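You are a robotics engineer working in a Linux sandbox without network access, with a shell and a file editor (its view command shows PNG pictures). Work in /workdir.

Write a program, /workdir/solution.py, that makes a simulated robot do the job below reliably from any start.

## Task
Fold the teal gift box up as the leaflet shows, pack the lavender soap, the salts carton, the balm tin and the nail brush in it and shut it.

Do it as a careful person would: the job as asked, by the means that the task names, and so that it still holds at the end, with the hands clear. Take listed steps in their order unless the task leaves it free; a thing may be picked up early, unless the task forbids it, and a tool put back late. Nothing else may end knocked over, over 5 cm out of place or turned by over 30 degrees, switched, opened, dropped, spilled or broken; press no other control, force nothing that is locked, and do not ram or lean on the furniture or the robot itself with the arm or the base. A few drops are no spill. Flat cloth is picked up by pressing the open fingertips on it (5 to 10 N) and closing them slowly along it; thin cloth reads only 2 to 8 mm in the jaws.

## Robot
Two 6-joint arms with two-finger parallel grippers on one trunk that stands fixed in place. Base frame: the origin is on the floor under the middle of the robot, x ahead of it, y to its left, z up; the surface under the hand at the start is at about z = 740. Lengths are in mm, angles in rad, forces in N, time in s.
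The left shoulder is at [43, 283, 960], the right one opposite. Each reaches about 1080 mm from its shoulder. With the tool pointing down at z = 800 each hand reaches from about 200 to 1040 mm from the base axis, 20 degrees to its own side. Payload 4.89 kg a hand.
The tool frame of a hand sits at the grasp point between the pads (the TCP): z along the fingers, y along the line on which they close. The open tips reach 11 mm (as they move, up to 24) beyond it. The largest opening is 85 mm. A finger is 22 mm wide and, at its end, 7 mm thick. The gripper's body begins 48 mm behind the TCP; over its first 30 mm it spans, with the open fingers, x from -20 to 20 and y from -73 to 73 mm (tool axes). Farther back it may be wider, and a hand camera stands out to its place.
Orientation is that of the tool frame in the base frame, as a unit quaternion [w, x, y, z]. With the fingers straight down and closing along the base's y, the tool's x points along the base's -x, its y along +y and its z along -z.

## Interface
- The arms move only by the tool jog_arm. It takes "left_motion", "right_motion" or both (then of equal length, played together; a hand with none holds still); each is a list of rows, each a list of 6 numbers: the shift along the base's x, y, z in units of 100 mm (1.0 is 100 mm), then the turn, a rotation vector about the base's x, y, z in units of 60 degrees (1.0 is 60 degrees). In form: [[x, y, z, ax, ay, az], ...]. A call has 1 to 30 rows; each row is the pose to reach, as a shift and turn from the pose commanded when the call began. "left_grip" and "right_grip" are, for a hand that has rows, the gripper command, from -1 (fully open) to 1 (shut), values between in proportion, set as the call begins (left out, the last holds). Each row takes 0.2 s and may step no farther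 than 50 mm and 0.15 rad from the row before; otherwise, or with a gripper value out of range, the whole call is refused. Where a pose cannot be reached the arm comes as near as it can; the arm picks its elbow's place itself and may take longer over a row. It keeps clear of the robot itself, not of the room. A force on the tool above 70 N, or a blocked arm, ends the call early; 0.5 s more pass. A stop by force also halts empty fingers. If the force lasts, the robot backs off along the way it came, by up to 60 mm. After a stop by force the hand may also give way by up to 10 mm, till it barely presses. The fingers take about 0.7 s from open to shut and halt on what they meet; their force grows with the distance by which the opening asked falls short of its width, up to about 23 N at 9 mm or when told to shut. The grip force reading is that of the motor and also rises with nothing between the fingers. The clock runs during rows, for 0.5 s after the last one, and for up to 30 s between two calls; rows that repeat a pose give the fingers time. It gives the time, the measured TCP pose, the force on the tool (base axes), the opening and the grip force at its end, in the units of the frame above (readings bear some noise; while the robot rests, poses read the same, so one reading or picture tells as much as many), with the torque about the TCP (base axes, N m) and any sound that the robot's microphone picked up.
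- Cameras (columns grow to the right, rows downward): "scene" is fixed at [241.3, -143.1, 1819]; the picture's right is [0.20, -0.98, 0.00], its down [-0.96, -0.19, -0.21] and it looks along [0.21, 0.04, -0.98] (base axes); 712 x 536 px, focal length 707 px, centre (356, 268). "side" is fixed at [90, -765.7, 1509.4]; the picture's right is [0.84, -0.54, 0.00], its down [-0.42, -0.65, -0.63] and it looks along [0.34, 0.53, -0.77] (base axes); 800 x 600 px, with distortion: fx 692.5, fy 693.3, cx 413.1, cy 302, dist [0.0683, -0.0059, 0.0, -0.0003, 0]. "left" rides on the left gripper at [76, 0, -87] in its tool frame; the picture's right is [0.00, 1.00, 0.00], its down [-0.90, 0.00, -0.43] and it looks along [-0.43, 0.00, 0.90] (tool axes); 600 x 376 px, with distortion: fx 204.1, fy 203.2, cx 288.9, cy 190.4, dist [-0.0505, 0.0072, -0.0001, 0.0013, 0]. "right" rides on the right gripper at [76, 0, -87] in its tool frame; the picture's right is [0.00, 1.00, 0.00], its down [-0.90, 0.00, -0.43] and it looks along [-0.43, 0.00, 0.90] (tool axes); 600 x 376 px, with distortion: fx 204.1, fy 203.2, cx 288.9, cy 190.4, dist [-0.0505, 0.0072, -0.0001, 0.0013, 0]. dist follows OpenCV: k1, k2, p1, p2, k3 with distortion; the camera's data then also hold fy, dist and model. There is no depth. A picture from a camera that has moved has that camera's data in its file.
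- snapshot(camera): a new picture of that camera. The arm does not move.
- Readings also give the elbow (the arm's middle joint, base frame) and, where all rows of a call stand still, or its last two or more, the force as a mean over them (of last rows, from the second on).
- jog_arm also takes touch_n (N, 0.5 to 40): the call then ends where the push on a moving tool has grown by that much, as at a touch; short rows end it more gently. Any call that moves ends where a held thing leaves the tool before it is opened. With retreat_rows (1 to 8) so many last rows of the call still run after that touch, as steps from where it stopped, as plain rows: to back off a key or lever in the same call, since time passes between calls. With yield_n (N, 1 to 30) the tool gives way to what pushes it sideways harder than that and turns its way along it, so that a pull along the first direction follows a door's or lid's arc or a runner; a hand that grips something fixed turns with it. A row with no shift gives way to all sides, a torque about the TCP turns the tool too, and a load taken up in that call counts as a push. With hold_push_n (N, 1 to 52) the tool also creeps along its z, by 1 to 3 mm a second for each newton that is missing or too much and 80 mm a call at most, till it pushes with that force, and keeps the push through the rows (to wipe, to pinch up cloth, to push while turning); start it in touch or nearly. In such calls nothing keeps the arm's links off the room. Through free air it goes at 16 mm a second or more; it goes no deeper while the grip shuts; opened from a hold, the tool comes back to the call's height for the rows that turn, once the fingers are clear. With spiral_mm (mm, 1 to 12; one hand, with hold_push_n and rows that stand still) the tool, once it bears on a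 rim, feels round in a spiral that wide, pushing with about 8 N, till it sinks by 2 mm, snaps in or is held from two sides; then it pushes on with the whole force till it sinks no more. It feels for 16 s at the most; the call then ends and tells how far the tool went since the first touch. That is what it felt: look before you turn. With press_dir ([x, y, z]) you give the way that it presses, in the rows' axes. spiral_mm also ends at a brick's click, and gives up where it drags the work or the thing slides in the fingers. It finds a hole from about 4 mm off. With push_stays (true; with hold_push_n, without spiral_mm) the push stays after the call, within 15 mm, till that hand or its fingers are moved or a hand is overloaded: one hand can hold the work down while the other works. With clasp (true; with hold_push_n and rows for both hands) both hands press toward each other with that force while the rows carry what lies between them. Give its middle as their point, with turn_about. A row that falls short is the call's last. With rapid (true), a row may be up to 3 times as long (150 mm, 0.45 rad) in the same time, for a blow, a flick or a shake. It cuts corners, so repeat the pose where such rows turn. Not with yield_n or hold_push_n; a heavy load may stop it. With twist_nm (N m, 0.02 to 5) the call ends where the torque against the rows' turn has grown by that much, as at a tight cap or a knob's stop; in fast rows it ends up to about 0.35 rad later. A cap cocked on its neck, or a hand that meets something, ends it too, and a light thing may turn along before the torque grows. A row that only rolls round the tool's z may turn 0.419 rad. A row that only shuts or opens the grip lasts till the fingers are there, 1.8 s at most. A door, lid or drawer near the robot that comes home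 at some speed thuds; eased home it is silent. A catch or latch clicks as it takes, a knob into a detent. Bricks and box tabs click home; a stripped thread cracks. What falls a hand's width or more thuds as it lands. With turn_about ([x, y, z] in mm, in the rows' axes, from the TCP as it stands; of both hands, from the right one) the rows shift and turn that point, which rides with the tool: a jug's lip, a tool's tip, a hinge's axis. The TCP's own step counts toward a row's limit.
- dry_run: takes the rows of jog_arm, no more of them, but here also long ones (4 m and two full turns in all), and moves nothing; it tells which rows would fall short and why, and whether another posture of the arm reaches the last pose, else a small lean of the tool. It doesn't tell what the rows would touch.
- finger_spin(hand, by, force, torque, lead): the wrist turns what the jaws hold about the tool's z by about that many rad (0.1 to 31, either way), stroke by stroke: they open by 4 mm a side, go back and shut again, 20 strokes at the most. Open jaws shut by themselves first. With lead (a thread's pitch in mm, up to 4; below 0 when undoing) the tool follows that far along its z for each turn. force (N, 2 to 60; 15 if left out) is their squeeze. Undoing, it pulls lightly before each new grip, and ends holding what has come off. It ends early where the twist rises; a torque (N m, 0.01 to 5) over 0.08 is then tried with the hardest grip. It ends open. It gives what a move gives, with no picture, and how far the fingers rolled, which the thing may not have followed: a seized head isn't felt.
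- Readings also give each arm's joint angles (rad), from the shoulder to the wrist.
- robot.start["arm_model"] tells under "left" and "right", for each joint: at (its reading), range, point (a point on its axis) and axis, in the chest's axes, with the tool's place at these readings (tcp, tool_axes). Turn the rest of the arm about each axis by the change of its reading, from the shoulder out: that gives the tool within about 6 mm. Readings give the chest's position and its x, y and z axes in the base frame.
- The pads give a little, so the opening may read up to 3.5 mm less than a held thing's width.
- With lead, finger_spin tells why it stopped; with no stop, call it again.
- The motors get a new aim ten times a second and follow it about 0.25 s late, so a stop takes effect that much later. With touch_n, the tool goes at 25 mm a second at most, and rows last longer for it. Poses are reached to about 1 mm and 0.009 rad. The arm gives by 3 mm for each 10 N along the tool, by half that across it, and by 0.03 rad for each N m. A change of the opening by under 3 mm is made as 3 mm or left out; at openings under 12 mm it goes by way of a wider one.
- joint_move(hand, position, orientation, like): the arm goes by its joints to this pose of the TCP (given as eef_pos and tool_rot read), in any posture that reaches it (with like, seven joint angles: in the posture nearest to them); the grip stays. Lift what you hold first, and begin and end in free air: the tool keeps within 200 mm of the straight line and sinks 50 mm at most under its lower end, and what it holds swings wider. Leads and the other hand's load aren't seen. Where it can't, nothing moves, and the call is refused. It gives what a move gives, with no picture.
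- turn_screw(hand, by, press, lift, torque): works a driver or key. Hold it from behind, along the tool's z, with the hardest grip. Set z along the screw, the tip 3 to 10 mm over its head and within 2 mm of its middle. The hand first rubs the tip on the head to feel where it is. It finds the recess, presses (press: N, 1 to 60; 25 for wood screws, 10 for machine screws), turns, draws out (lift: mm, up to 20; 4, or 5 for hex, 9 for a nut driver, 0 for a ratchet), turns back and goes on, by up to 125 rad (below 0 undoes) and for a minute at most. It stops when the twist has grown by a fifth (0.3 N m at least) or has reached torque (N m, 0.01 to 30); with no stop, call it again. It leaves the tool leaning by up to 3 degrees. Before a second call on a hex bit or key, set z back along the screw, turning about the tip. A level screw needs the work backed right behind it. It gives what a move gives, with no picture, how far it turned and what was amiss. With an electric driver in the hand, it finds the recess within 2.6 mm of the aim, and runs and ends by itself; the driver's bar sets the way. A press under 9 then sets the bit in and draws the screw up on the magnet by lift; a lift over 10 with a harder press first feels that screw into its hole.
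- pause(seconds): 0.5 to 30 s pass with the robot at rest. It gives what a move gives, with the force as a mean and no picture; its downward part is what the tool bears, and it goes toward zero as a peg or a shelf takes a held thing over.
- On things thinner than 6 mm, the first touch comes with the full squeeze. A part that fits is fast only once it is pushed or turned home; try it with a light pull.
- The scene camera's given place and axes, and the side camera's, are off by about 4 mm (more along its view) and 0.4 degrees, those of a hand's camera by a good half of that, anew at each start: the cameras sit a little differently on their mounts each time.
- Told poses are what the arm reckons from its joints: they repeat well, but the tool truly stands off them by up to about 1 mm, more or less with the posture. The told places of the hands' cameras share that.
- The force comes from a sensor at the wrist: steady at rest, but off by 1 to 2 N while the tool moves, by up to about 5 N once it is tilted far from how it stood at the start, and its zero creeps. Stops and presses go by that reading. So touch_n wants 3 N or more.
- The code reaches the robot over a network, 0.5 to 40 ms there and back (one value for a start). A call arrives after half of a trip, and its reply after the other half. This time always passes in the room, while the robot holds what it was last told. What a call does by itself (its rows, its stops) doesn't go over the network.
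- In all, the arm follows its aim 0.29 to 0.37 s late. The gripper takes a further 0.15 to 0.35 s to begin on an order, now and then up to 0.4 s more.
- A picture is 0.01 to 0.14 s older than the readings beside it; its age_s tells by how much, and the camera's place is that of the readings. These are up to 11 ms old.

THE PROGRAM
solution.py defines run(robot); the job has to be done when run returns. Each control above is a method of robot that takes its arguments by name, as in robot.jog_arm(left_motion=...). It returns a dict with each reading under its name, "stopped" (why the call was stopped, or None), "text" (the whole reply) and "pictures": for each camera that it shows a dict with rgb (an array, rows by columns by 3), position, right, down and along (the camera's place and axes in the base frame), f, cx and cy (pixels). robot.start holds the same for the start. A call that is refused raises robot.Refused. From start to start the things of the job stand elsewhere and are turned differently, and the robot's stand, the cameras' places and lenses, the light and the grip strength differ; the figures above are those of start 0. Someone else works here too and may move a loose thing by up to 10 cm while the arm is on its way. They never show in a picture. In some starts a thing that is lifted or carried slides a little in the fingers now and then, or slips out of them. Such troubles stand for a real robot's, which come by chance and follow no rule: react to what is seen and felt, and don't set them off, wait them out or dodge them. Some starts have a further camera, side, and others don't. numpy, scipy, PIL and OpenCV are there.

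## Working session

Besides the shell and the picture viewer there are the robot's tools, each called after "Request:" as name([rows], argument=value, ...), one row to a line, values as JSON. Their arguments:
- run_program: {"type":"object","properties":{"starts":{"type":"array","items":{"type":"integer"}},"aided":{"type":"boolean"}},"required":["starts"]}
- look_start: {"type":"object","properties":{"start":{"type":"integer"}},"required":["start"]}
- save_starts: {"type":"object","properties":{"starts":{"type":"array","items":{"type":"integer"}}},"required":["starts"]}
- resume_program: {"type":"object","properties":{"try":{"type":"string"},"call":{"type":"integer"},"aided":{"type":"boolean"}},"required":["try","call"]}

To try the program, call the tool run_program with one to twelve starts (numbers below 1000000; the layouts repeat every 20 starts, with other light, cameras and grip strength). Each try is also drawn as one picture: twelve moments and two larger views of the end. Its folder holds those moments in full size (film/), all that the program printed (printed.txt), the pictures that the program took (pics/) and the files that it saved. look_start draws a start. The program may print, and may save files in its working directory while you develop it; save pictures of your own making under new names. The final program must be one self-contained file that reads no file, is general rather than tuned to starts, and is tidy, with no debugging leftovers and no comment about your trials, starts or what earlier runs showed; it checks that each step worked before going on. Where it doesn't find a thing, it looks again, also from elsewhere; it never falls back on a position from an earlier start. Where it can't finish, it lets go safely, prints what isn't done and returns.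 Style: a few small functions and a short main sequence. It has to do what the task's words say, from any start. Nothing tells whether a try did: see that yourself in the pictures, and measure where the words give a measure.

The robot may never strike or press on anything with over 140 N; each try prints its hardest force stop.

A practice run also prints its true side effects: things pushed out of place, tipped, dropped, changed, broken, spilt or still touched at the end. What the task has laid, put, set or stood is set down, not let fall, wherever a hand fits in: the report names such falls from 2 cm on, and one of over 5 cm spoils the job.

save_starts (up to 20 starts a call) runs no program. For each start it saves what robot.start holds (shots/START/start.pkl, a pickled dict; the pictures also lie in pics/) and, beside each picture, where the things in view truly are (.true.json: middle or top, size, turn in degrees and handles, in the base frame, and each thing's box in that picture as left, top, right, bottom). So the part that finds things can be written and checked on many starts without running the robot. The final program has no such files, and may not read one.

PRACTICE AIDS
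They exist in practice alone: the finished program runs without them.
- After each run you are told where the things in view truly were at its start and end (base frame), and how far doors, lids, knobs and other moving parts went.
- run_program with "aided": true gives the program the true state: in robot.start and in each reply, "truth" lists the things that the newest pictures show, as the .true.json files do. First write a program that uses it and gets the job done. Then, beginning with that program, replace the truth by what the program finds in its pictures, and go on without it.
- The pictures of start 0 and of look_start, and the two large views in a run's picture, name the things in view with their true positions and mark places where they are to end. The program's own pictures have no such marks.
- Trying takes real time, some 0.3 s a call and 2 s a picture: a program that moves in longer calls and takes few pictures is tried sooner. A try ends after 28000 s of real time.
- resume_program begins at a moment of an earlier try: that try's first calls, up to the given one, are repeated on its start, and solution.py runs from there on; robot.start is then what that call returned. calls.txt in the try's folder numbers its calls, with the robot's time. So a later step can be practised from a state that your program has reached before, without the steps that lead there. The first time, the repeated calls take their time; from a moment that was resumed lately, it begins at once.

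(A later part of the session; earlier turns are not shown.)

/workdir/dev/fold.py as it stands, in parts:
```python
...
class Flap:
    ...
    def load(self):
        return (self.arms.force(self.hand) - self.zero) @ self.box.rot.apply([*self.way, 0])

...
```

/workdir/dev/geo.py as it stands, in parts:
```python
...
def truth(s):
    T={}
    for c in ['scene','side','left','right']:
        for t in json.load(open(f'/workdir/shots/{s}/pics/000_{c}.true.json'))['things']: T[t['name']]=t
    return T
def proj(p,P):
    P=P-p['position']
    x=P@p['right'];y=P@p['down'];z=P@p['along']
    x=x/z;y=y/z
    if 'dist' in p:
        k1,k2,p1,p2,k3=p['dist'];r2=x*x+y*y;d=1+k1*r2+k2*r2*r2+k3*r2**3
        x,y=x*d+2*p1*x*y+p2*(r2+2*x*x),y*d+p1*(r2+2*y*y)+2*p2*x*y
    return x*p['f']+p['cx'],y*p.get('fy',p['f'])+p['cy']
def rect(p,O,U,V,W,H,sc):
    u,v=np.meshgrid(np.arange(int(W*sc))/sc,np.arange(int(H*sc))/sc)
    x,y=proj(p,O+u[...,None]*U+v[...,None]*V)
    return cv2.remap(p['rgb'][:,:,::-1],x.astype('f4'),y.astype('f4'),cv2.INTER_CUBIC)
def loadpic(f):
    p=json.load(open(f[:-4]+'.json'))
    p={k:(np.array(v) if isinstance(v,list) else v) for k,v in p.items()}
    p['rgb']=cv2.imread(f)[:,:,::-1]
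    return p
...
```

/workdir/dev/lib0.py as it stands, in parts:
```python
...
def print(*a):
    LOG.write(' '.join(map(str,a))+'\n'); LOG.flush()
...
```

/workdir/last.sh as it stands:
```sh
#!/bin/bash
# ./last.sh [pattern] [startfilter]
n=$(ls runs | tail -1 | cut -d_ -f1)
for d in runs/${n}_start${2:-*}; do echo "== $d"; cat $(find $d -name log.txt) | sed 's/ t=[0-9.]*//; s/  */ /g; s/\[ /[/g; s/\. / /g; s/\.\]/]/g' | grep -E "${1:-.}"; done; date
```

```bash
cd /workdir && cat dev/fold.py dev/e7.py
```

```text
def sin(degrees):
    return np.sin(np.radians(degrees))


def cos(degrees):
    return np.cos(np.radians(degrees))


def dwell(arms, seconds=5):
    arms.take(arms.robot.pause(seconds=seconds))


def holding(box, hand, x, y, z, lean_x=0):
    return box.pose(x, y, z, *((90, lean_x, 20) if hand == 'left' else (270, lean_x, -20)))


def press(arms, box, hand, at, top, newtons, towards=(0, 0)):
    arms.go(**{hand: [at(max(80, top + 30)), at(top + 5)]})
    wanted = arms.force(hand) + box.rot.apply([-towards[0], -towards[1], newtons])
    arms.go(**{hand: at(top - newtons / 3)}, step=3.5)
    for _ in range(3):
        missing = wanted - arms.force(hand)
        if np.abs(missing).max() < max(2.5, newtons / 10) or 'MOCK' in globals(): break
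        arms.go(**{hand: arms.shifted(hand, -missing / [2.8, 2.8, 3.2])})
    show(arms, box, 'held', hand)


def hold(arms, box, hand, x, y, newtons, towards=(0, 0), lean_x=0):
    press(arms, box, hand, lambda z: holding(box, hand, x, y, z, lean_x), 6.5, newtons, towards)


def rise(arms, hand, z=80):
    arms.go(**{hand: arms.shifted(hand, [0, 0, max(0, TABLE + z - arms.pose[hand][2])])})


def park(arms, box, hand, y=None, z=110):
    up = arms.pose[hand].copy(); up[2] = max(up[2], TABLE + 80)
    side = arms.pose[hand][3] - box.yaw
    arms.go(**{hand: [up, box.pose(20, y if y is not None else 170 if hand == 'left' else -220, z, side, 0, 15 if hand == 'left' else -10, up[6])]})


class Flap:
    def __init__(self, arms, box, hand, hinge, way, length, side, lean, half=11):
        self.__dict__.update(locals()); self.way = np.array(way)

    def at(self, u, z, lean=0, opening=0):
        return self.box.pose(*(self.hinge + self.way * (u + self.half + opening / 2)), z, self.side, *np.multiply(self.lean, lean), opening)

    def edge(self, a, inset, below, **k):
        return self.at((self.length - inset) * cos(a) + 1.5 * sin(a), (self.length - inset) * sin(a) - below, **k)

    def face(self, a):
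        r = self.length - 11
        return self.at(r * cos(a) + 1.5 * sin(a), 1.5 + r * sin(a) - 1.5 * cos(a) + 2, 1)

    def go(self, poses, step=40):
        self.arms.go(step=step, **{self.hand: poses})

    def show(self, tag):
        show(self.arms, self.box, tag, self.hand)

    def load(self):
        return (self.arms.force(self.hand) - self.zero) @ self.box.rot.apply([*self.way, 0])

    def prise(self, preload, angle, bend=0):
        out = self.length + 7
        self.go([self.at(out, max(8, self.arms.pose[self.hand][2] - TABLE)), self.at(out, 8)]); self.zero = self.arms.force(self.hand)
        inset = preload / 2.4
        self.go([self.at(out, -3), self.edge(0, inset, 3)], 5)
        for _ in range(2):
            missing = preload - self.load()
            if abs(missing) < 2 or 'MOCK' in globals(): break
            inset += missing / 2.2; self.go(self.edge(0, inset, 3))
        self.show(f'preload {inset:.1f}')
        self.inset = inset
        return self.lift(angle, bend, 2.5)

    def lift(self, angle, bend, below):
        way = [self.edge(a, self.inset + bend * a / angle, below) for a in np.linspace(0, angle, int(angle * self.length / 160))[1:]]
        self.go(way + way[-1:] * 3); self.show(f'prised')
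        held = self.load() > 1.2 or 'MOCK' in globals()
        self.go([self.edge(a, -8, 0) for a in (angle, angle * .7, angle * .4)], 15); self.show('rest')
        return held

    def fold(self, over):
        self.go(self.at(self.length + 7, 80))
        if not any(self.prise(preload, 33) for preload in (18, 18, 21, 15)): raise Trouble('flap')
        self.go(self.at(self.length + 6, 1.5), 15)
        self.go([self.edge(a, 4, 8) for a in (14, 20, 26, 32, 39, 46)], 10); self.show('46')
        self.go([self.edge(a, 3, 9, lean=(a - 46) / 34) for a in (56, 68, 80)] + [self.face(a) for a in np.linspace(90, over, 8)], 10); self.show('over')
        dwell(self.arms); self.show('dwelt')
        self.go([self.face(a) for a in np.linspace(over, 90, 5)] + [self.at(25, self.length - 9, 1), self.at(25, 80, 1)], 20); self.show('FOLDED')


def ear(arms, box, hand, sx, sy, over=154):
    def at(a, z=36, opening=0):
        return box.pose(sx * (81.5 - 40 * sin(a)), sy * (78.3 + 40 * cos(a)), z, 180 - sx * sy * (90 - a), 0, 0, opening)
    arms.go(**{hand: [at(-10, 80, 60), at(-10, 36, 60)]})
    arms.go(**{hand: [at(0)] * 6}); show(arms, box, 'grip', hand)
    arms.go(**{hand: [at(a) for a in np.linspace(0, 60, 9)[1:]]}); show(arms, box, 'ear60', hand)
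    arms.go(**{hand: [at(a) for a in np.linspace(60, over, 14)[1:]]}); dwell(arms); show(arms, box, 'over', hand)
    arms.go(**{hand: [at(a) for a in np.linspace(over, 90, 10)[1:]]})
    arms.go(**{hand: [at(90, 36, 26)] * 4 + [at(90, 80, 26)]}); show(arms, box, 'EAR', hand)


def drag(arms, box, goal, y=150):
    L = lambda b, z: b.pose(0, y, z, 150, 0, 8)
    R = lambda b, z: b.pose(20, -230, z, 240, 10, 0)
    arms.go(left=[L(box, max(80, arms.pose['left'][2] - TABLE)), L(box, 14)], right=[R(box, max(80, arms.pose['right'][2] - TABLE)), R(box, 14)])
    arms.go(left=L(box, -1), right=R(box, 0.5), step=5); show(arms, box, 'pressed', *HANDS)
    way = [Frame(*(box.origin + (goal.origin - box.origin) * f)[:2], box.yaw * (1 - f)) for f in np.linspace(0, 1, 7)[1:]]
    arms.go(left=[L(b, -1) for b in way], right=[R(b, 0.5) for b in way], step=12); show(arms, goal, 'dragged', *HANDS)
    arms.go(left=L(goal, 80), right=R(goal, 80)); mock_box(goal)


def place(arms, box, lo, hi, y=None, grip_y=150):
    y = box.origin[1] if y is None else y
    if lo - 6 < box.origin[0] < hi + 6 and abs(box.yaw) < 5 and abs(box.origin[1] - y) < 10: return
    drag(arms, box, Frame(np.clip(box.origin[0], lo, hi), y, 0), grip_y)


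def side(arms, box, sx, over):
    look = 180 if sx > 0 else 0
    arms.go(left=box.pose(100 * sx, 110, 80, look, 0, 10))
    hold(arms, box, 'right', 0, -25, 42, (7 * sx, 0))
    Flap(arms, box, 'left', (81.5 * sx, 35), (sx, 0), 51.1, look, (0, 18)).fold(over)
    arms.go(left=box.pose(100 * sx, 130, 80, look, 0, 10)); rise(arms, 'right')


def far_ears(arms, box):
    park(arms, box, 'right', -130)
    hold(arms, box, 'left', -30, 60, 20)
    ear(arms, box, 'right', 1, -1)
    rise(arms, 'left'); box = true_box()
    hold(arms, box, 'right', 0, -160, 25)
    ear(arms, box, 'left', 1, 1)
    rise(arms, 'right')


def near_ears(arms, box):
    hold(arms, box, 'right', 45, -215, 25, lean_x=10)
    ear(arms, box, 'left', -1, 1); ear(arms, box, 'left', -1, -1)
    rise(arms, 'right')


def front(arms, box, variant):
    arms.go(left=box.pose(0, 200, 80, 180))
    hold(arms, box, 'right', 0, -38, 35, (0, 3))
    f = Flap(arms, box, 'left', (0, 81.5), (0, 1), 107.5, 180, (0, 0), 7)
    for preload in (12, 13, 11):
        f.prise(preload, 30, 3.5)
        f.go([f.at(114, 8), f.at(114, 0), f.edge(0, f.inset, 0)], 8); f.show('second')
        if f.lift(60, 1.5, 0.5): break
    else: raise Trouble('front')
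    f.go([f.at(122, 55, opening=56)] * 3 + [f.at(115, 24, opening=56)], 20)
    f.go([f.edge(a, 3, 13, opening=56) for a in (22, 28, 35, 42, 50, 58)], 10); f.show('58')
    r = 44 if variant == 'A' else 34
    f.go([f.edge(a, 3, 13 + (44 - r) * (a - 58) / 32, opening=56) for a in (66, 74, 82, 90)], 10); f.show('90')
    for aa in ((10, 20, 30), (40, 50, 60), (70, 80, 90)):
        rs = [r + (44 - r) * max(0, a - 60) / 30 for a in aa]
        f.go([f.at(1.5 * cos(a) - q * sin(a), 52.8 + q * cos(a) + 1.5 * sin(a), opening=56) for a, q in zip(aa, rs)], 6); f.show(f'over{aa[-1]}')
    for a, opening in ((0, 56), (20, 49), (40, 41), (60, 31)):
        pad = 74.9 - 38 * cos(a) - 1.5 * sin(a)
        f.go([box.pose(0, pad + opening / 2, 52.8 - 38 * sin(a) + 1.5 * cos(a), 180, 0, 0, opening)], 6); f.show(f'down{a}')
    f.go([box.pose(0, 78.2, 20, 180, 0, 0, 0)] * 5, 4); f.show('pinched')
    if arms.reading['left_width'] < 5 and 'MOCK' not in globals(): raise Trouble('inner wall')
    dwell(arms, 4); f.show('dwelt')
    f.go([box.pose(0, 78.2, 22, 180, 0, 0, 24)] * 4 + [box.pose(0, 78.2, 75, 180, 0, 0, 24)]); f.show('opened')
    f.go([box.pose(0, 77, 75, 180)] * 4 + [box.pose(0, 77, 60, 180)])
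    for z in (53, 50, 47, 44):
        f.go(box.pose(0, 77, z, 180), 2); f.show(f'push{z}')
        if arms.clicks and z <= 50: break
    f.go(box.pose(0, 77, 90, 180)); rise(arms, 'right'); f.show('FRONT')
    if not arms.clicks and 'MOCK' not in globals(): raise Trouble('no click')


def near_wing(arms, box):
    arms.go(left=box.pose(-125, -110, 90, 0, 0, 18))
    hold(arms, box, 'right', 35, -240, 42, (-7, 0), 8)
    Flap(arms, box, 'left', (-77, -195), (-1, 0), 42.5, 0, (0, 18)).fold(165)
    rise(arms, 'right')


def far_flaps(arms, box):
    arms.go(right=box.pose(10, -340, 80, 270, 5, -10))
    hold(arms, box, 'left', 0, -190, 42, (0, -7))
    Flap(arms, box, 'right', (10, -285.5), (0, -1), 42.5, 270, (5, -15)).fold(184)
    rise(arms, 'left'); box = true_box()
    hold(arms, box, 'left', 0, -165, 42, (7, 0))
    Flap(arms, box, 'right', (77, -225), (1, 0), 42.5, 180, (0, -18)).fold(165)
    arms.go(right=box.pose(60, -270, 80, 240, 0, -18)); rise(arms, 'left')


def back(arms, box):
    def at(a, opening=0, up=0):
        return box.pose(75, -81.5 - 140 * cos(a) + (20 + up) * sin(a), 1.5 + 140 * sin(a) + (20 + up) * cos(a), 90, -5, a - 48, opening)
    arms.go(left=holding(box, 'left', -35, 25, 90, -8), right=box.pose(75, -260, 110, 180, 0, -30))
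    hold(arms, box, 'left', -35, 25, 25, lean_x=-8)
    arms.go(right=[at(0, 50, 50), at(0, 50)])
    arms.go(right=[at(0)] * 6); show(arms, box, 'wing', 'right')
    for aa in ((0, 30), (30, 60), (60, 90)):
        arms.go(right=[at(a) for a in np.linspace(*aa, 8)[1:]]); show(arms, box, f'back{aa[1]}', 'right', 'left')
    dwell(arms)
    arms.go(right=[at(a) for a in np.linspace(90, 60, 8)[1:]]); show(arms, box, 'eased', 'right')
    arms.go(right=[at(60, 20)] * 5); show(arms, box, 'opened', 'right')
    arms.go(right=at(60, 20, 45)); show(arms, box, 'off', 'right')
    arms.go(right=arms.shifted('right', [0, 0, 90])); rise(arms, 'left', 100); show(arms, box, 'risen', 'right')
    arms.go(right=box.pose(75, -300, 240, 180, 0, -10)); show(arms, box, 'BACK', 'right')


ITEMS = {'lavender soap': (44, (28, 16, 90)), 'salts carton': (40, (-35, 22, 180)), 'balm tin': (41, (30, -45, 90)), 'nail brush': (30, (-33, -35, 180))}


def pack(arms, box):
    for name, (width, (x, y, side)) in ITEMS.items():
        t = TRUTH[name]; heading = 180 if name == 'balm tin' else (t['yaw'] - 70) % 180 + 70
        at = lambda z, opening: np.array([*t['centre'][:2], TABLE + z, heading, 0, 0, opening])
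        arms.go(left=[at(110, width + 18), at(40, width + 18), at(7, width + 18)], step=25)
        arms.go(left=[at(7, width - 6)] * 5); show(arms, box, 'took ' + name, 'left')
        to = lambda z, opening=width - 6: box.pose(x, y, z, side, 0, 0, opening)
        arms.go(left=[at(90, width - 6), to(90), to(25)], step=25)
        arms.go(left=to(10), step=5); show(arms, box, 'set', 'left')
        arms.go(left=[to(9.5, width + 6)] * 4 + [to(110, width + 6)], step=25)
        arms.look('left'); show(arms, box, 'left', 'left')
        log('  ', name, box.into(TRUTH[name]['centre']), TRUTH[name].get('yaw'), TRUTH[name].get('tilt'))


def shut(arms, box):
    press(arms, box, 'left', lambda z: box.pose(-30, 87, z, 90, -5, 20), 53, 12)
    lean = -20

    def edge(a, below=24):
        return box.pose(10, -81.5 - 204 * cos(a) - 1.5 * sin(a) - 11 * cos(lean) - below * sin(lean), 1.5 + 204 * sin(a) - below * cos(lean), 270, 0, lean)

    def face(a, r=128):
        out = 1.5 + 11 * abs(cos(a - lean))
        return box.pose(10, -81.5 + r * sin(a) - out * cos(a), 52.7 + r * cos(a) + out * sin(a), 270, 0, lean)

    def sweep(poses, tag):
        touched = arms.go(right=poses, touch=12); show(arms, box, tag, 'right', 'left')
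        return touched
    arms.go(right=[box.pose(10, -320, 240, 270, 0, lean), box.pose(10, -320, 70, 270, 0, lean)])
    for aa in ((25, 50), (50, 70)):
        if sweep([edge(a) for a in np.linspace(*aa, 8)], f'bw{aa[1]}'): raise Trouble('back')
    if sweep([box.pose(10, -81.5 - 181 * cos(a) - 1.5 - 11 * cos(lean), 1.5 + 181 * sin(a) + 11 * sin(lean), 270, 0, lean) for a in (75, 80, 85, 90)], 'bw90'): raise Trouble('back')
    for aa in ((0, 20), (20, 45), (45, 65), (65, 72), (72, 78), (78, 84), (84, 90)):
        if sweep([face(a) for a in np.linspace(*aa, 5)[1:]], f'lid{aa[1]}'): break
    else:
        for _ in range(2): arms.go(right=arms.shifted('right', [0, 0, -3]), step=2); show(arms, box, 'pressed', 'right', 'left')
    dwell(arms, 8); show(arms, box, 'dwelt', 'right', 'left')
    rise(arms, 'left', 150); show(arms, box, 'left up', 'right', 'left')
    arms.go(right=arms.shifted('right', [0, 0, 14]), step=2); show(arms, box, 'eased', 'right')
    rise(arms, 'right', 190); show(arms, box, 'SHUT', 'right', 'left')
    dwell(arms); arms.look('scene'); arms.look('right'); arms.look('left'); show(arms, box, 'SHUT')
def run(robot):
    arms = Arms(Spy(robot)); box = true_box(); edge = true_edge(box)
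    variant = 'A' if int(box.origin[0]) in (458, 332, 526) else 'B'
    def attempt(step, *more):
        try:
            step(arms, true_box(), *more); return True
        except Trouble as trouble:
            log('TROUBLE', step.__name__, trouble)
            for hand in HANDS: arms.go(**{hand: arms.shifted(hand, [0, 0, 100])})
    if robot.start['clock'] > 400: return attempt(shut)
    arms.go(left=arms.shifted('left', [0, 0, 1075 - arms.pose['left'][2]]), right=arms.shifted('right', [0, 0, 1075 - arms.pose['right'][2]]))
    y = box.origin[1] - (20 if edge == 355 else 0)
    out = min(edge + 208, 440)
    place(arms, box, edge + 166, edge + 166, y)
    if not (attempt(side, 1, 165) and attempt(side, -1, 165) and attempt(far_ears)): return
    place(arms, true_box(), out, edge + 208)
    if not (attempt(near_ears) and attempt(front, variant)): return
    arms.look('left')
    place(arms, true_box(), out, edge + 208, y + 112, 20)
    if not attempt(near_wing): return
    place(arms, true_box(), edge + 140, edge + 168, None, 20)
    attempt(far_flaps) and attempt(back) and attempt(pack) and attempt(shut)
```

View /workdir/runs/017_start12/film.png

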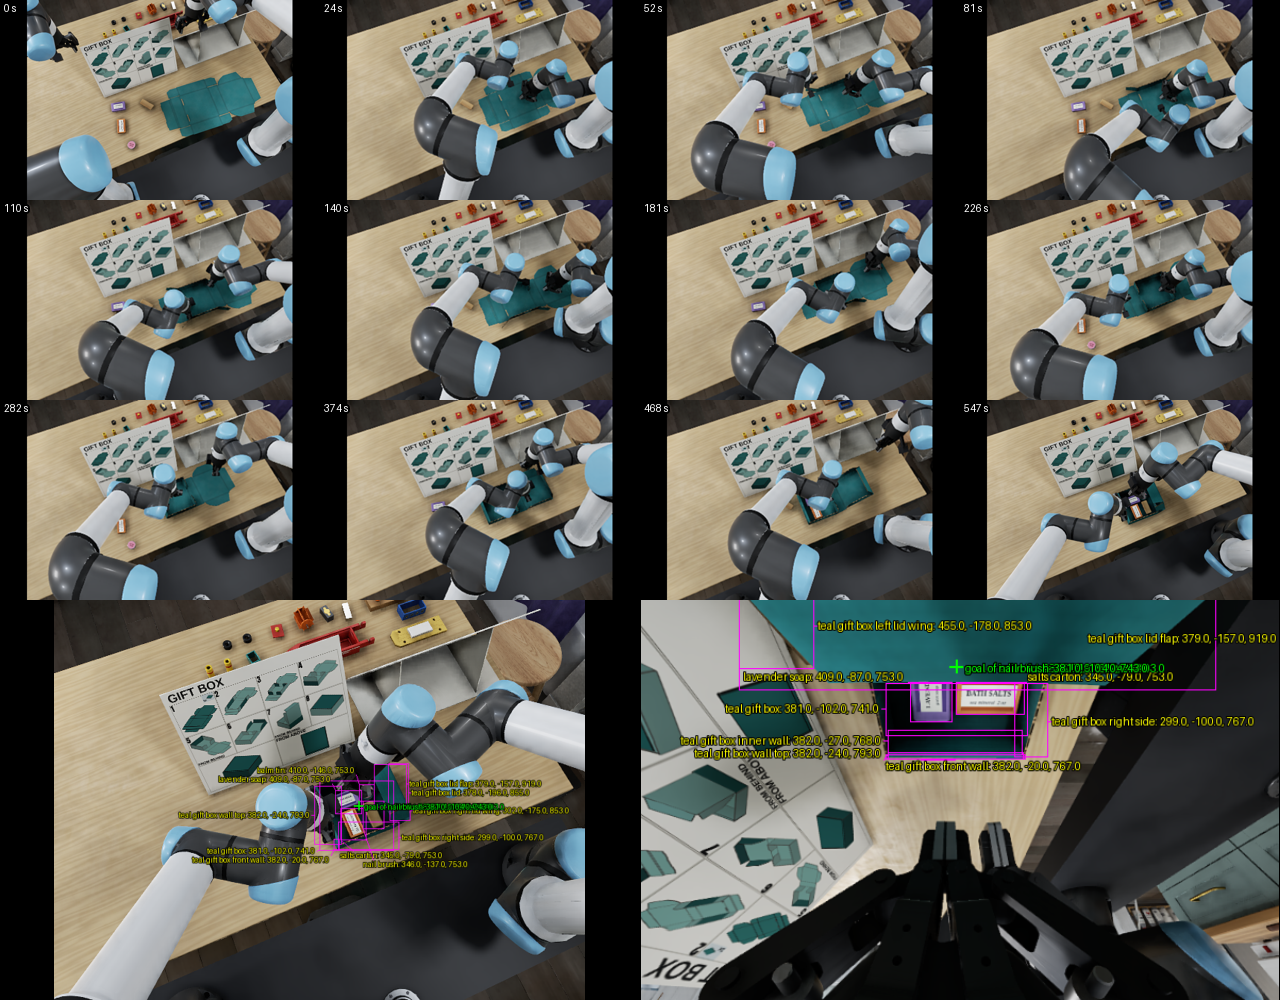

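```bash
cd /workdir && tail -32 runs/017_start12/log.txt | cut -c1-220; ls runs/017_start12 runs/017_start12/pics; tail -40 runs/017_start12/calls.txt | cut -c1-150; python3 - <<'E'
import json
t=json.load(open('shots/12/pics/000_scene.true.json'))
for x in (t if isinstance(t,list) else t['things']): 
    if 'gift' in x['name']: print(x)
E
ls v
```

```text
[left] #202 t=443.3 l:28,16,110 F1,0,-1 w50
   lavender soap [27.7 16.5 13. ] -91.0 0
[took salts carton] #204 t=449.1 l:-2,306,7 F1,-1,0 w39
[set] #206 t=454.9 l:-35,22,11 F1,0,0 w39
[left] #208 t=457.4 l:-36,22,110 F0,0,0 w46
   salts carton [-35.4  22.4  13. ] 179.0 0
[took balm tin] #210 t=463.2 l:-108,291,8 F1,0,0 w41
[set] #212 t=469.6 l:30,-44,11 F0,-1,0 w41
[left] #214 t=472.1 l:30,-45,110 F1,0,0 w48
   balm tin [ 29.8 -43.5  13. ] -40.0 0
[took nail brush] #216 t=479.6 l:56,149,7 F0,0,0 w30
[set] #218 t=484.8 l:-33,-35,10 F0,0,0 w30
[left] #220 t=487.3 l:-33,-35,110 F0,0,0 w36
   nail brush [-33.4 -34.6  13. ] -1.0 0
[held] #224 t=493.7 l:-30,87,50 F-1,2,12
[bw50] #226 t=504.2 r:10,-216,136 F-1,0,-1 l:-30,87,50 F-1,2,12
[bw70] #227 t=507.9 r:10,-154,171 F-1,0,-1 l:-29,87,50 F-1,2,12 lid=3
[bw90] #228 t=511.1 r:10,-93,179 F-1,0,0 l:-29,87,50 F0,2,12 lid=6
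[lid20] #229 t=513.6 r:9,-47,177 F-1,0,-1 l:-29,87,50 F-1,2,12 lid=19
[lid45] #230 t=516.7 r:10,5,148 F0,0,0 l:-29,87,50 F-1,2,12 lid=44
[lid65] #231 t=519.4 r:10,34,110 F-1,1,0 l:-29,87,50 F0,2,12 lid=64
[lid72] #232 t=520.8 r:10,40,95 F-1,1,0 l:-29,87,50 F-1,2,12 lid=70
[lid78] #233 t=522.3 r:10,43,83 F-1,1,0 l:-29,87,50 F-1,2,12 lid=77
[lid84] #234 t=523.8 r:10,46,71 F-1,1,0 l:-29,87,50 F-1,2,12 lid=82
[lid90] #235 t=525.3 r:10,47,59 F-1,1,1 l:-29,87,50 F0,2,11 lid=88
[pressed] #236 t=526.4 r:10,47,56 F-1,1,1 l:-29,87,50 F0,2,12 lid=90
[pressed] #237 t=527.5 r:10,47,53 F-1,0,1 l:-29,87,50 F-1,1,12
[dwelt] #238 t=536.0 r:9,47,52 F-1,1,0 l:-29,87,50 F0,1,12 lid=92
[left up] #239 t=537.5 r:9,47,52 F-1,0,0 l:-30,88,150 F1,0,0
[eased] #240 t=539.6 r:10,46,66 F-1,1,0 lid=87
[SHUT] #241 t=541.1 r:10,47,190 F-1,1,-1 l:-30,88,150 F1,0,0 flap=101 top=82 rfe=90 iw=98 fw=90 llw=92 lid=55 lfe=90 rlw=91 rs=89
[SHUT] #245 t=546.6 flap=101 top=82 rfe=90 iw=98 fw=90 llw=92 lid=55 lfe=90 rlw=91 rs=89
runs/017_start12:
calls.txt
film
film.png
log.txt
pics
printed.txt
solution.py

runs/017_start12/pics:
000_left.json
000_left.png
000_right.json
000_right.png
000_scene.json
000_scene.png
000_side.json
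000_side.png
155_left.json
155_left.png
243_left.json
243_left.png
249_left.json
249_left.png
256_left.json
256_left.png
262_left.json
262_left.png
287_scene.json
287_scene.png
288_right.json
288_right.png
289_left.json
289_left.png
206 454.9 s jog_arm
207 457.4 s jog_arm
208 457.4 s snapshot
209 461.5 s jog_arm
210 463.2 s jog_arm
211 468.3 s jog_arm
212 469.6 s jog_arm
213 472.1 s jog_arm
214 472.1 s snapshot
215 477.2 s jog_arm
216 479.6 s jog_arm
217 483.5 s jog_arm
218 484.8 s jog_arm
219 487.3 s jog_arm
220 487.3 s snapshot
221 490.6 s jog_arm
222 491.9 s jog_arm
223 492.9 s jog_arm
224 493.7 s jog_arm
225 497.9 s jog_arm
226 504.2 s jog_arm
227 507.9 s jog_arm
228 511.1 s jog_arm
229 513.6 s jog_arm
230 516.7 s jog_arm
231 519.4 s jog_arm
232 520.8 s jog_arm
233 522.3 s jog_arm
234 523.8 s jog_arm
235 525.3 s jog_arm
236 526.4 s jog_arm
237 527.5 s jog_arm
238 536.0 s pause
239 537.5 s jog_arm
240 539.6 s jog_arm
241 541.1 s jog_arm
242 546.6 s pause
243 546.6 s snapshot
244 546.7 s snapshot
245 546.7 s snapshot
{'name': 'teal gift box', 'centre': [332.0, -205.0, 741.0], 'size': [163.0, 163.0, 3.0], 'yaw': 175.0, 'tilt': 0, 'foot_top_z': [740.0, 743.0], 'box': [408, 234, 516, 336]}
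{'name': 'teal gift box inside', 'top': [332.0, -206.0, 743.0], 'size': [136.0, 126.0], 'yaw': 175.0}
{'name': 'teal gift box left side', 'centre': [439.0, -214.0, 741.0], 'moves': 'turns', 'axis': [-0.08, -1.0, 0.0], 'pivot': [413.0, -211.0, 741.0], 'now': -0.0, 'shut_open': [90.0, 0.0], 'box': [400, 212, 483, 257]}
{'name': 'gift box leaflet', 'centre': [656.0, 26.0, 873.0], 'size': [420.0, 193.0, 265.0], 'yaw': -90.0, 'tilt': 0, 'foot_top_z': [740.0, 1005.0], 'box': [141, 47, 404, 262]}
{'name': 'teal gift box left back ear', 'centre': [430.0, -320.0, 741.0], 'handles': [[418.0, -341.0, 741.0]], 'moves': 'turns', 'axis': [-1.0, 0.08, 0.0], 'pivot': [433.0, -291.0, 741.0], 'now': 0.0, 'shut_open': [90.0, 0.0], 'box': [474, 208, 509, 233]}
{'name': 'teal gift box left front ear', 'centre': [447.0, -106.0, 741.0], 'handles': [[439.0, -83.0, 741.0]], 'moves': 'turns', 'axis': [1.0, -0.08, 0.0], 'pivot': [446.0, -136.0, 741.0], 'now': -0.0, 'shut_open': [90.0, 0.0], 'box': [374, 235, 409, 265]}
{'name': 'teal gift box left lid wing', 'centre': [411.0, -424.0, 741.0], 'handles': [[425.0, -438.0, 741.0]], 'moves': 'turns', 'axis': [-0.08, -1.0, 0.0], 'pivot': [391.0, -420.0, 741.0], 'now': 0.0, 'shut_open': [90.0, 0.0], 'box': [511, 192, 575, 228]}
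{'name': 'teal gift box back wall', 'centre': [323.0, -312.0, 741.0], 'moves': 'turns', 'axis': [-1.0, 0.08, 0.0], 'pivot': [325.0, -286.0, 741.0], 'now': -0.0, 'shut_open': [90.0, 0.0], 'box': [485, 227, 541, 310]}
{'name': 'teal gift box front wall', 'centre': [341.0, -98.0, 741.0], 'moves': 'turns', 'axis': [1.0, -0.08, 0.0], 'pivot': [339.0, -123.0, 741.0], 'now': -0.0, 'shut_open': [90.0, 0.0], 'box': [383, 258, 437, 345]}
a.png
b.png
sc0.png
sc12.png
sc16.png
sc4.png
sc8.png
```

```bash
cd /workdir && for s in 12 0 10 7; do echo "== $s"; ./last.sh . $s | awk '/EAR/{n++} n>=4' | awk '{print} /FRONT|TROUBLE/{exit}'; done
```

```text
== 12
[EAR] #90 l:-42,-77,79 F0,-1,0 w26 rbe=90 rs=90 lbe=90 ls=90 rfe=90
[held] #95 r:-0,-38,5 F-4,-2,34
[preload 6.5] #98 l:-0,194,-1 F0,12,8
[prised] #99 l:-0,177,46 F0,6,2 iw=15 top=24 fw=8
[rest] #100 l:-0,202,24 F0,-1,0 iw=-1 top=6 fw=0
[second] #101 l:-0,194,-1 F1,10,1
[prised] #103 l:-0,141,86 F2,2,1 iw=9 top=19 fw=46
[rest] #104 l:-1,195,47 F1,-1,0 iw=0 top=7 fw=18
[58] #106 l:-1,174,76 F0,2,2 w57 iw=8 top=18 fw=46
[90] #107 l:-1,119,92 F1,1,1 w56 iw=7 top=16 fw=83
[over30] #108 l:-0,97,92 F1,2,1 w56 iw=10 top=20 fw=90
[over60] #109 l:-1,79,78 F0,0,4 w56 iw=13 top=42
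[over90] #110 l:-1,72,56 F1,0,3 w56 top=76
[down0] #111 l:-1,66,55 F1,1,2 w56 top=78 iw=10
[down20] #112 l:-1,64,42 F0,0,3 w50 top=94
[down40] #113 l:0,65,32 F0,-1,4 w41 top=98 iw=25
[down60] #114 l:-0,69,23 F2,-3,4 w32 iw=45
[pinched] #115 l:-0,79,22 F0,0,6 w9 top=71 iw=109
[dwelt] #116 l:-0,79,22 F0,0,5 w9
[opened] #117 l:-1,79,75 F1,0,0 w24 top=75 iw=104
 #119 ['heard: click, click'] [-1.4, -0.1, 3.0] [-2.0, -1.5, 33.5]
[push53] #119 l:-0,78,54 F-1,0,3 top=81 iw=98
[push50] #120 l:-0,77,54 F0,0,8
[FRONT] #122 l:-0,77,90 F0,0,0 top=81 iw=98 fw=90 rbe=90 lbe=90 lfe=90 rfe=90 rs=90 ls=90
== 0
[EAR] #77 l:-42,-78,80 F0,0,0 w26 rbe=90 rs=90 lbe=89 ls=89 rfe=90
[held] #83 r:-0,-37,6 F0,-1,33
[preload 5.0] #85 l:0,194,-1 F-1,11,8
[prised] #86 l:0,177,47 F0,6,2 iw=14 top=22 fw=10
[rest] #87 l:0,202,24 F0,-1,1 iw=-1 top=5 fw=0
[second] #88 l:-0,193,-0 F-3,9,1
[prised] #90 l:-0,141,87 F0,2,0 iw=8 top=17 fw=48
[rest] #91 l:0,194,47 F-1,-1,0 iw=0 top=6 fw=19
[58] #93 l:0,173,77 F0,2,2 w57 iw=8 top=17 fw=48
[90] #94 l:0,117,92 F1,1,0 w56 iw=7 top=15 fw=84
[over30] #95 l:1,95,92 F1,2,1 w56 iw=10 top=20 fw=90
[over60] #96 l:0,78,78 F0,1,4 w57 iw=13 top=43
[over90] #97 l:0,72,56 F1,-1,4 w57 top=76
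[down0] #98 l:-0,65,55 F0,1,2 w57 top=79 iw=10
[down20] #99 l:0,63,43 F0,0,4 w50 top=94
[down40] #100 l:0,65,31 F-1,-1,5 w41 top=98 iw=26
 #101 ['stopped in row 2 (left hand): the held thing left the tool; the commanded pose is now the measured one'] [-0.1, -2.0, 2.7] [-1.8, 0.1, 5.4]
[down60] #102 l:-0,70,22 F-2,-2,4 w32 iw=47
[pinched] #103 l:1,77,21 F0,-4,3 w20 box(-0,4,0) top=95 iw=65 fw=89
[dwelt] #104 l:1,77,21 F0,-3,3 w20 box(-0,4,0) top=93 iw=68
[opened] #105 l:0,79,74 F0,0,1 w24 box(1,7,0) iw=37 top=55 fw=52
[push53] #107 l:0,77,55 F0,0,7 box(1,7,0) iw=47 top=73 fw=50
[push50] #108 l:0,77,55 F-2,1,13 box(1,7,0) iw=50 top=70
[push47] #109 l:0,77,54 F-2,0,18 box(1,7,0) iw=52 top=68 rfe=94 lfe=94
[push44] #110 l:0,76,54 F-3,1,24 box(1,7,0) iw=55 top=65 fw=52 rfe=96 lfe=96
[FRONT] #112 l:0,78,89 F-1,-1,0 box(1,7,0) iw=37 top=55 fw=52 rfe=90 lfe=90 rbe=90 lbe=89 rs=90 ls=90
== 10
[EAR] #83 l:-42,-78,80 F0,0,0 w26 rbe=90 rs=89 lbe=90 ls=90 rfe=90
[held] #89 r:-0,-38,5 F1,-3,34
[preload 5.0] #91 l:0,194,-1 F0,12,7
[prised] #92 l:-0,177,47 F-1,6,2 iw=14 top=24 fw=10
[rest] #93 l:-0,202,24 F0,0,0 iw=-1 top=6 fw=0
[second] #94 l:-0,198,0 F0,21,2
[prised] #96 l:0,140,87 F0,1,0
[rest] #97 l:-0,195,47 F0,0,0
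[preload 2.3] #101 l:-0,199,-1 F0,14,6
[prised] #102 l:-0,177,49 F0,0,0
[rest] #103 l:-0,202,24 F0,0,0
[second] #104 l:-0,198,0 F-1,14,2
[prised] #106 l:-1,142,90 F0,1,0 iw=0 top=7
[rest] #107 l:-0,195,47 F0,0,0
[preload 1.6] #111 l:-0,199,-1 F0,14,7
[prised] #112 l:-0,179,48 F0,4,0 iw=11 top=22 fw=16
[rest] #113 l:-0,202,24 F0,0,0 iw=-1 top=6 fw=0
[second] #114 l:-1,198,-0 F-2,13,2
[prised] #116 l:-0,142,90 F0,0,-1 top=8
[rest] #117 l:-0,195,47 F0,0,0
TROUBLE front front
== 7
[EAR] #83 l:-42,-78,80 F0,1,0 w26 rbe=90 rs=90 lbe=90 ls=88 rfe=90
[held] #89 r:-0,-37,6 F0,-5,38
[preload 6.3] #92 l:-1,194,-1 F-1,13,7
[prised] #93 l:-1,176,46 F2,7,2 iw=14 top=24 fw=9
[rest] #94 l:-1,202,24 F1,1,1 iw=-1 top=6 fw=0
[second] #95 l:-0,199,-0 F1,26,3
[prised] #97 l:-0,141,86 F0,1,0
[rest] #98 l:-0,196,47 F1,1,0
[preload 0.8] #102 l:-0,199,-1 F0,11,7
[prised] #103 l:-0,179,49 F1,1,0
[rest] #104 l:-1,203,24 F1,1,1
[second] #105 l:-0,199,0 F1,11,2
[prised] #107 l:-0,143,91 F1,1,0 iw=0 top=8
[rest] #108 l:-1,196,48 F0,1,0
[preload 0.5] #112 l:-0,200,-1 F-1,13,7
[prised] #113 l:-0,179,49 F1,2,0
[rest] #114 l:-1,202,25 F1,1,0
[second] #115 l:-0,199,0 F1,11,1
[prised] #117 l:-1,143,91 F0,2,0
[rest] #118 l:-1,196,47 F1,2,0
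TROUBLE front front
```

```bash
cd /workdir && cat dev/geo.py; ls runs/*/pics/*right.png | grep -v 000_ | head -30; ls runs/*/pics/*left.png | grep -v 000_ | wc -l
```

```text
import json,numpy as np,pickle,cv2
from collections import defaultdict
np.set_printoptions(precision=1,suppress=True)
D=defaultdict(list)
def truth(s):
    T={}
    for c in ['scene','side','left','right']:
        for t in json.load(open(f'/workdir/shots/{s}/pics/000_{c}.true.json'))['things']: T[t['name']]=t
    return T
def proj(p,P):
    P=P-p['position']
    x=P@p['right'];y=P@p['down'];z=P@p['along']
    x=x/z;y=y/z
    if 'dist' in p:
        k1,k2,p1,p2,k3=p['dist'];r2=x*x+y*y;d=1+k1*r2+k2*r2*r2+k3*r2**3
        x,y=x*d+2*p1*x*y+p2*(r2+2*x*x),y*d+p1*(r2+2*y*y)+2*p2*x*y
    return x*p['f']+p['cx'],y*p.get('fy',p['f'])+p['cy']
def rect(p,O,U,V,W,H,sc):
    u,v=np.meshgrid(np.arange(int(W*sc))/sc,np.arange(int(H*sc))/sc)
    x,y=proj(p,O+u[...,None]*U+v[...,None]*V)
    return cv2.remap(p['rgb'][:,:,::-1],x.astype('f4'),y.astype('f4'),cv2.INTER_CUBIC)
def loadpic(f):
    p=json.load(open(f[:-4]+'.json'))
    p={k:(np.array(v) if isinstance(v,list) else v) for k,v in p.items()}
    p['rgb']=cv2.imread(f)[:,:,::-1]
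    return p
if __name__=='__main__':
  for s in range(20):
    T=truth(s); b=T['teal gift box']; a=np.radians(b['yaw']-180)
    R=np.array([[np.cos(a),np.sin(a),0],[-np.sin(a),np.cos(a),0],[0,0,1]])
    for n,t in T.items():
        if 'pivot' in t and 'gift' in n:
            D[n].append(np.r_[R@(np.array(t['centre'])-b['centre']),R@(np.array(t['pivot'])-b['centre'])])
  for n,v in D.items(): print(n,len(v),np.mean(v,0),np.std(v,0))
runs/002_start0/pics/010_right.png
runs/002_start0/pics/013_right.png
runs/002_start0/pics/015_right.png
runs/002_start0/pics/017_right.png
runs/003_start5/pics/011_right.png
runs/006_start18/pics/004_right.png
runs/006_start18/pics/015_right.png
runs/017_start12/pics/288_right.png
35
```

```bash
cd /workdir && cat dev/mock.py | head -150; cat last.sh
```

```text
"""Kinematic stand-in: python3 dev/mock.py START [file]; reports reach, joint limits, clearances."""
import sys,pickle,json,os,runpy,copy,numpy as np
from scipy.spatial.transform import Rotation as Ro
sys.path.insert(0,os.path.dirname(__file__)); from geo import truth
EDGE={0:305,1:205,2:355,3:305,4:255,5:355,6:205,7:255,8:305,9:255,10:205,11:255,12:205,13:205,14:255,15:205,16:255,17:205,18:355,19:255}
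IDX=[0,1,3,4,5,6]
class Arm:
    def __init__(s,m):
        s.at=np.array(m['at'])[IDX]; s.rng=np.array(m['range'])[IDX]
        s.pt=np.array(m['point'])[IDX]+[0,0,960]; s.ax=np.array(m['axis'])[IDX]; s.ax/=np.linalg.norm(s.ax,axis=1)[:,None]
        s.tcp=np.array(m['tcp'])+[0,0,960]; s.R=Ro.from_matrix(np.array(m['tool_axes']).T).as_matrix(); s.q=s.at.copy()
    def fk(s,q):
        R=np.eye(3);t=np.zeros(3);P=[];A=[]
        for p,a,d in zip(s.pt,s.ax,q-s.at):
            P.append(R@p+t);A.append(R@a)
            Ri=Ro.from_rotvec(a*d).as_matrix(); t=R@(p-Ri@p)+t; R=R@Ri
        return R@s.tcp+t,R@s.R,np.array(P),np.array(A)
    def ik(s,p,R):
        q=s.q.copy()
        for i in range(30):
            x,Rx,P,A=s.fk(q); e=np.r_[p-x,300*Ro.from_matrix(R@Rx.T).as_rotvec()]
            if np.linalg.norm(e)<.05:break
            J=np.vstack([np.cross(A,x-P).T,300*A.T]); q=np.clip(q+np.linalg.solve(J.T@J+25*np.eye(6),J.T@e),*s.rng.T)
        s.q=q; return np.linalg.norm(e)
    def balls(s,w):
        x,R,P,A=s.fk(s.q); B=[];N=[]
        def cap(n,a,b,r):
            k=int(np.linalg.norm(b-a)/(r*.6))+2
            for u in np.linspace(0,1,k): B.append([*(a+(b-a)*u),r]);N.append(n)
        T=lambda *v:x+R@np.array(v,float)
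        W=T(0,0,-242); w1=P[4]; ax=(P[3]-w1)/np.linalg.norm(P[3]-w1)
        cap('upper',P[1],P[2]-ax*131,54); cap('elbow',P[2]-ax*160,P[2]+ax*10,58); cap('fore',P[2],P[3],42)
        cap('w1',P[3]+ax*15,w1,42); cap('w2',w1+(w1-W)*.2,W,42); cap('w3',T(0,0,-260),T(0,0,-110),42)
        cap('cam',T(76,0,-100),T(76,0,-100),29); cap('mount',T(30,0,-130),T(70,0,-115),12)
        e=np.sqrt(57.15**2-(w/2-4.9)**2)-32.3; o=48+w/85*8
        cap('body',T(0,-o,-66),T(0,o,-66),20); cap('body',T(0,-25,-90),T(0,25,-90),28)
        for g in(-1,1):
            cap('link',T(0,g*o,-60),T(0,g*(w/2+12),e-42),14); cap('finger',T(0,g*(w/2+4),e-40),T(0,g*(w/2+3),e-8),9)
        return np.array(B),N
class Refused(Exception):pass
class Mock:
    Refused=Refused
    def __init__(s,n):
        s.start=pickle.load(open(f'/workdir/shots/{n}/start.pkl','rb')); s.T=truth(n); s.start['truth']=list(s.T.values()); s.edge=EDGE[n]
        s.a={h:Arm(s.start['arm_model'][h]) for h in('left','right')}; s.rd={k:v for k,v in s.start.items() if k not in('pictures','arm_model')}
        s.cmd={h:(np.array(s.rd[h+'_eef_pos']),Ro.from_quat(np.roll(s.rd[h+'_tool_rot'],-1))) for h in s.a}; s.n=0; s.warn=float(os.environ.get('WARN',15)); s.agg={}
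    def room(s,B,N):
        e=s.edge; p=B[:,:3]; r=B[:,3]; out={}
        def seg(a,b):
            a=np.array(a,float);d=np.array(b)-a;q=p[:,[0,2]]-a;u=np.clip(q@d/(d@d),0,1);return np.linalg.norm(q-u[:,None]*d,axis=1)
        out['boat']=np.minimum(seg((e+545,740),(e+405,1005)),seg((e+340,740),(e+405,1005)))-r; out['gift']=seg((e+335,740),(e+470,1005))-r
        arm=np.array([n in('upper',) for n in N]); fin=np.array([n in('finger','link') for n in N])
        out['trunk']=np.where(arm,999,np.hypot(np.maximum(p[:,0]-162,0),np.maximum(p[:,2]-797,0))-r)
        out['table']=np.where(fin,999,p[:,2]-740-r)
        return {k:(v.min(),N[v.argmin()]) for k,v in out.items()}
    def jog_arm(s,**k):
        s.n+=1; H=[h for h in s.a if h+'_motion' in k]; n=len(k[H[0]+'_motion']); assert 1<=n<=30 and all(len(k[h+'_motion'])==n for h in H)
        json.dumps(k); worst={}; c0=dict(s.cmd)
        for h in H:
            if h+'_grip' in k: assert -1<=k[h+'_grip']<=1; s.rd[h+'_width']=round(42.5*(1-k[h+'_grip']),1)
        for i in range(n):
            for h in H:
                r=np.array(k[h+'_motion'][i]); p=c0[h][0]+r[:3]*100; R=Ro.from_rotvec(r[3:]*np.pi/3)*c0[h][1]
                assert np.linalg.norm(p-s.cmd[h][0])<=50,('step',s.n,i,p-s.cmd[h][0]); assert (R*s.cmd[h][1].inv()).magnitude()<=.15,('turn',s.n,i)
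                s.cmd[h]=(p,R); q0=s.a[h].q.copy(); err=s.a[h].ik(p,R.as_matrix())
                if err>1: worst[h+' UNREACHED']=(-err,str(p.round())); s.a[h].q=q0
                if abs(np.sin(s.a[h].q[4]))<.3: worst[h+' wrist singular']=(0,str(s.a[h].q.round(2)))
            b={h:s.a[h].balls(s.rd[h+'_width']) for h in s.a}; (L,NL),(Rr,NR)=b['left'],b['right']
            D=np.linalg.norm(L[:,None,:3]-Rr[None,:,:3],axis=2)-L[:,None,3]-Rr[None,:,3]; u,v=np.unravel_index(D.argmin(),D.shape)
            cand={'arms':(D.min(),NL[u]+'/'+NR[v])}
            for h in H: cand.update({h[0]+'-'+kk:vv for kk,vv in s.room(*b[h]).items()})
            for kk,vv in cand.items():
                if vv[0]<worst.get(kk,(s.warn,))[0]: worst[kk]=vv
        if worst:
            f=sys._getframe(1); st=[]
            while f:
                if f.f_code.co_filename.endswith(FILE) and f.f_code.co_name not in('go','call','attempt'): st.append(f'{f.f_code.co_name}:{f.f_lineno}')
                f=f.f_back
            st=[x for x in st if not x.startswith('<')]
            for kk,v in worst.items():
                key=(st[-2] if len(st)>1 else st[0],kk)
                if v[0]<s.agg.get(key,(1e9,))[0]: s.agg[key]=(v[0],v[1],st[0],s.n)
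        for h in s.a:
            s.rd[h+'_eef_pos']=list(s.cmd[h][0]); s.rd[h+'_tool_rot']=list(np.roll(s.cmd[h][1].as_quat(),1))
            w=s.rd[h+'_width']; z=(s.cmd[h][0]+s.cmd[h][1].apply([0,0,np.sqrt(57.15**2-(w/2-4.9)**2)-32.3]))[2]
            s.rd[h+'_wrist_force']=[0,0,max(0,(745-z)*3.)]
        s.rd['clock']=round(s.rd['clock']+.5+.2*n,1); s.rd['text']=''; s.rd['truth']=list(s.T.values())
        return copy.deepcopy(s.rd)
    def pause(s,seconds): s.rd['clock']+=seconds; return copy.deepcopy(s.rd)
    def snapshot(s,camera): s.n+=1; return {'pictures':{camera:s.start['pictures'][camera]},'text':'','stopped':None,'truth':list(s.T.values())}
if __name__=='__main__':
    FILE=sys.argv[2] if len(sys.argv)>2 else 'solution.py'
    os.makedirs('/tmp/mock',exist_ok=True); path=os.path.abspath(FILE); os.chdir('/tmp/mock')
    for n in sys.argv[1].split(','):
        m=Mock(int(n)); runpy.run_path(path,init_globals={'MOCK':m})['run'](m); print('--- start',n,'edge',m.edge,'calls',m.n,'time',m.rd['clock'])
        for (top,kk),v in list(m.agg.items())[:10]: print(f'  {top} {v[2]} #{v[3]} {kk} {v[0]:.0f} {v[1]}')
#!/bin/bash
# ./last.sh [pattern] [startfilter]
n=$(ls runs | tail -1 | cut -d_ -f1)
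for d in runs/${n}_start${2:-*}; do echo "== $d"; cat $(find $d -name log.txt) | sed 's/ t=[0-9.]*//; s/  */ /g; s/\[ /[/g; s/\. / /g; s/\.\]/]/g' | grep -E "${1:-.}"; done; date
```

```bash
cd /workdir && python3 - <<'E'
import sys; sys.path.insert(0,'dev')
from geo import *
import glob
from scipy.spatial.transform import Rotation as Ro
# best view of far wing among all hand pictures at the start
best=[]
for s in range(20):
    T=truth(s); b=T['teal gift box']; R=Ro.from_euler('z',b['yaw']-180,degrees=True); O=np.array([*b['centre'][:2],743.])
    for c in ('left','right'):
        p=loadpic(f'shots/{s}/pics/000_{c}.png')
        for sx in (1,-1):
            P=O+R.apply([[sx*100,-150,0],[sx*120,-280,0],[sx*77,-135,0]]); u,v=proj(p,P); d=np.linalg.norm(P[0]-p['position'])
            if (u>20).all() and (u<580).all() and (v>10).all() and (v<215).all(): best.append((d,s,c,sx))
best.sort(); print(best[:4])
ims=[]
for d,s,c,sx in best[:2]:
    T=truth(s); b=T['teal gift box']; R=Ro.from_euler('z',b['yaw']-180,degrees=True); O=np.array([*b['centre'][:2],743.])
    p=loadpic(f'shots/{s}/pics/000_{c}.png')
    ims.append(rect(p,O+R.apply([sx*60,-110,0]),R.apply([0,-1,0]),R.apply([sx,0,0]),200,80,4))
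p=loadpic('runs/002_start0/pics/013_right.png'); print(p['position'])
im=np.vstack(ims)
for k in range(0,200,10):
    for j in range(0,160,10): cv2.circle(im,(k*4,j*4),1,(0,0,255),-1)
cv2.imwrite('v/a.png',im)
E
```

```text
[(np.float64(337.6529372959598), 3, 'right', 1), (np.float64(344.4502437270886), 13, 'right', 1), (np.float64(349.124023714574), 10, 'right', 1), (np.float64(376.0903094730972), 5, 'right', 1)]
[ 459.  -220.7  938.2]
```

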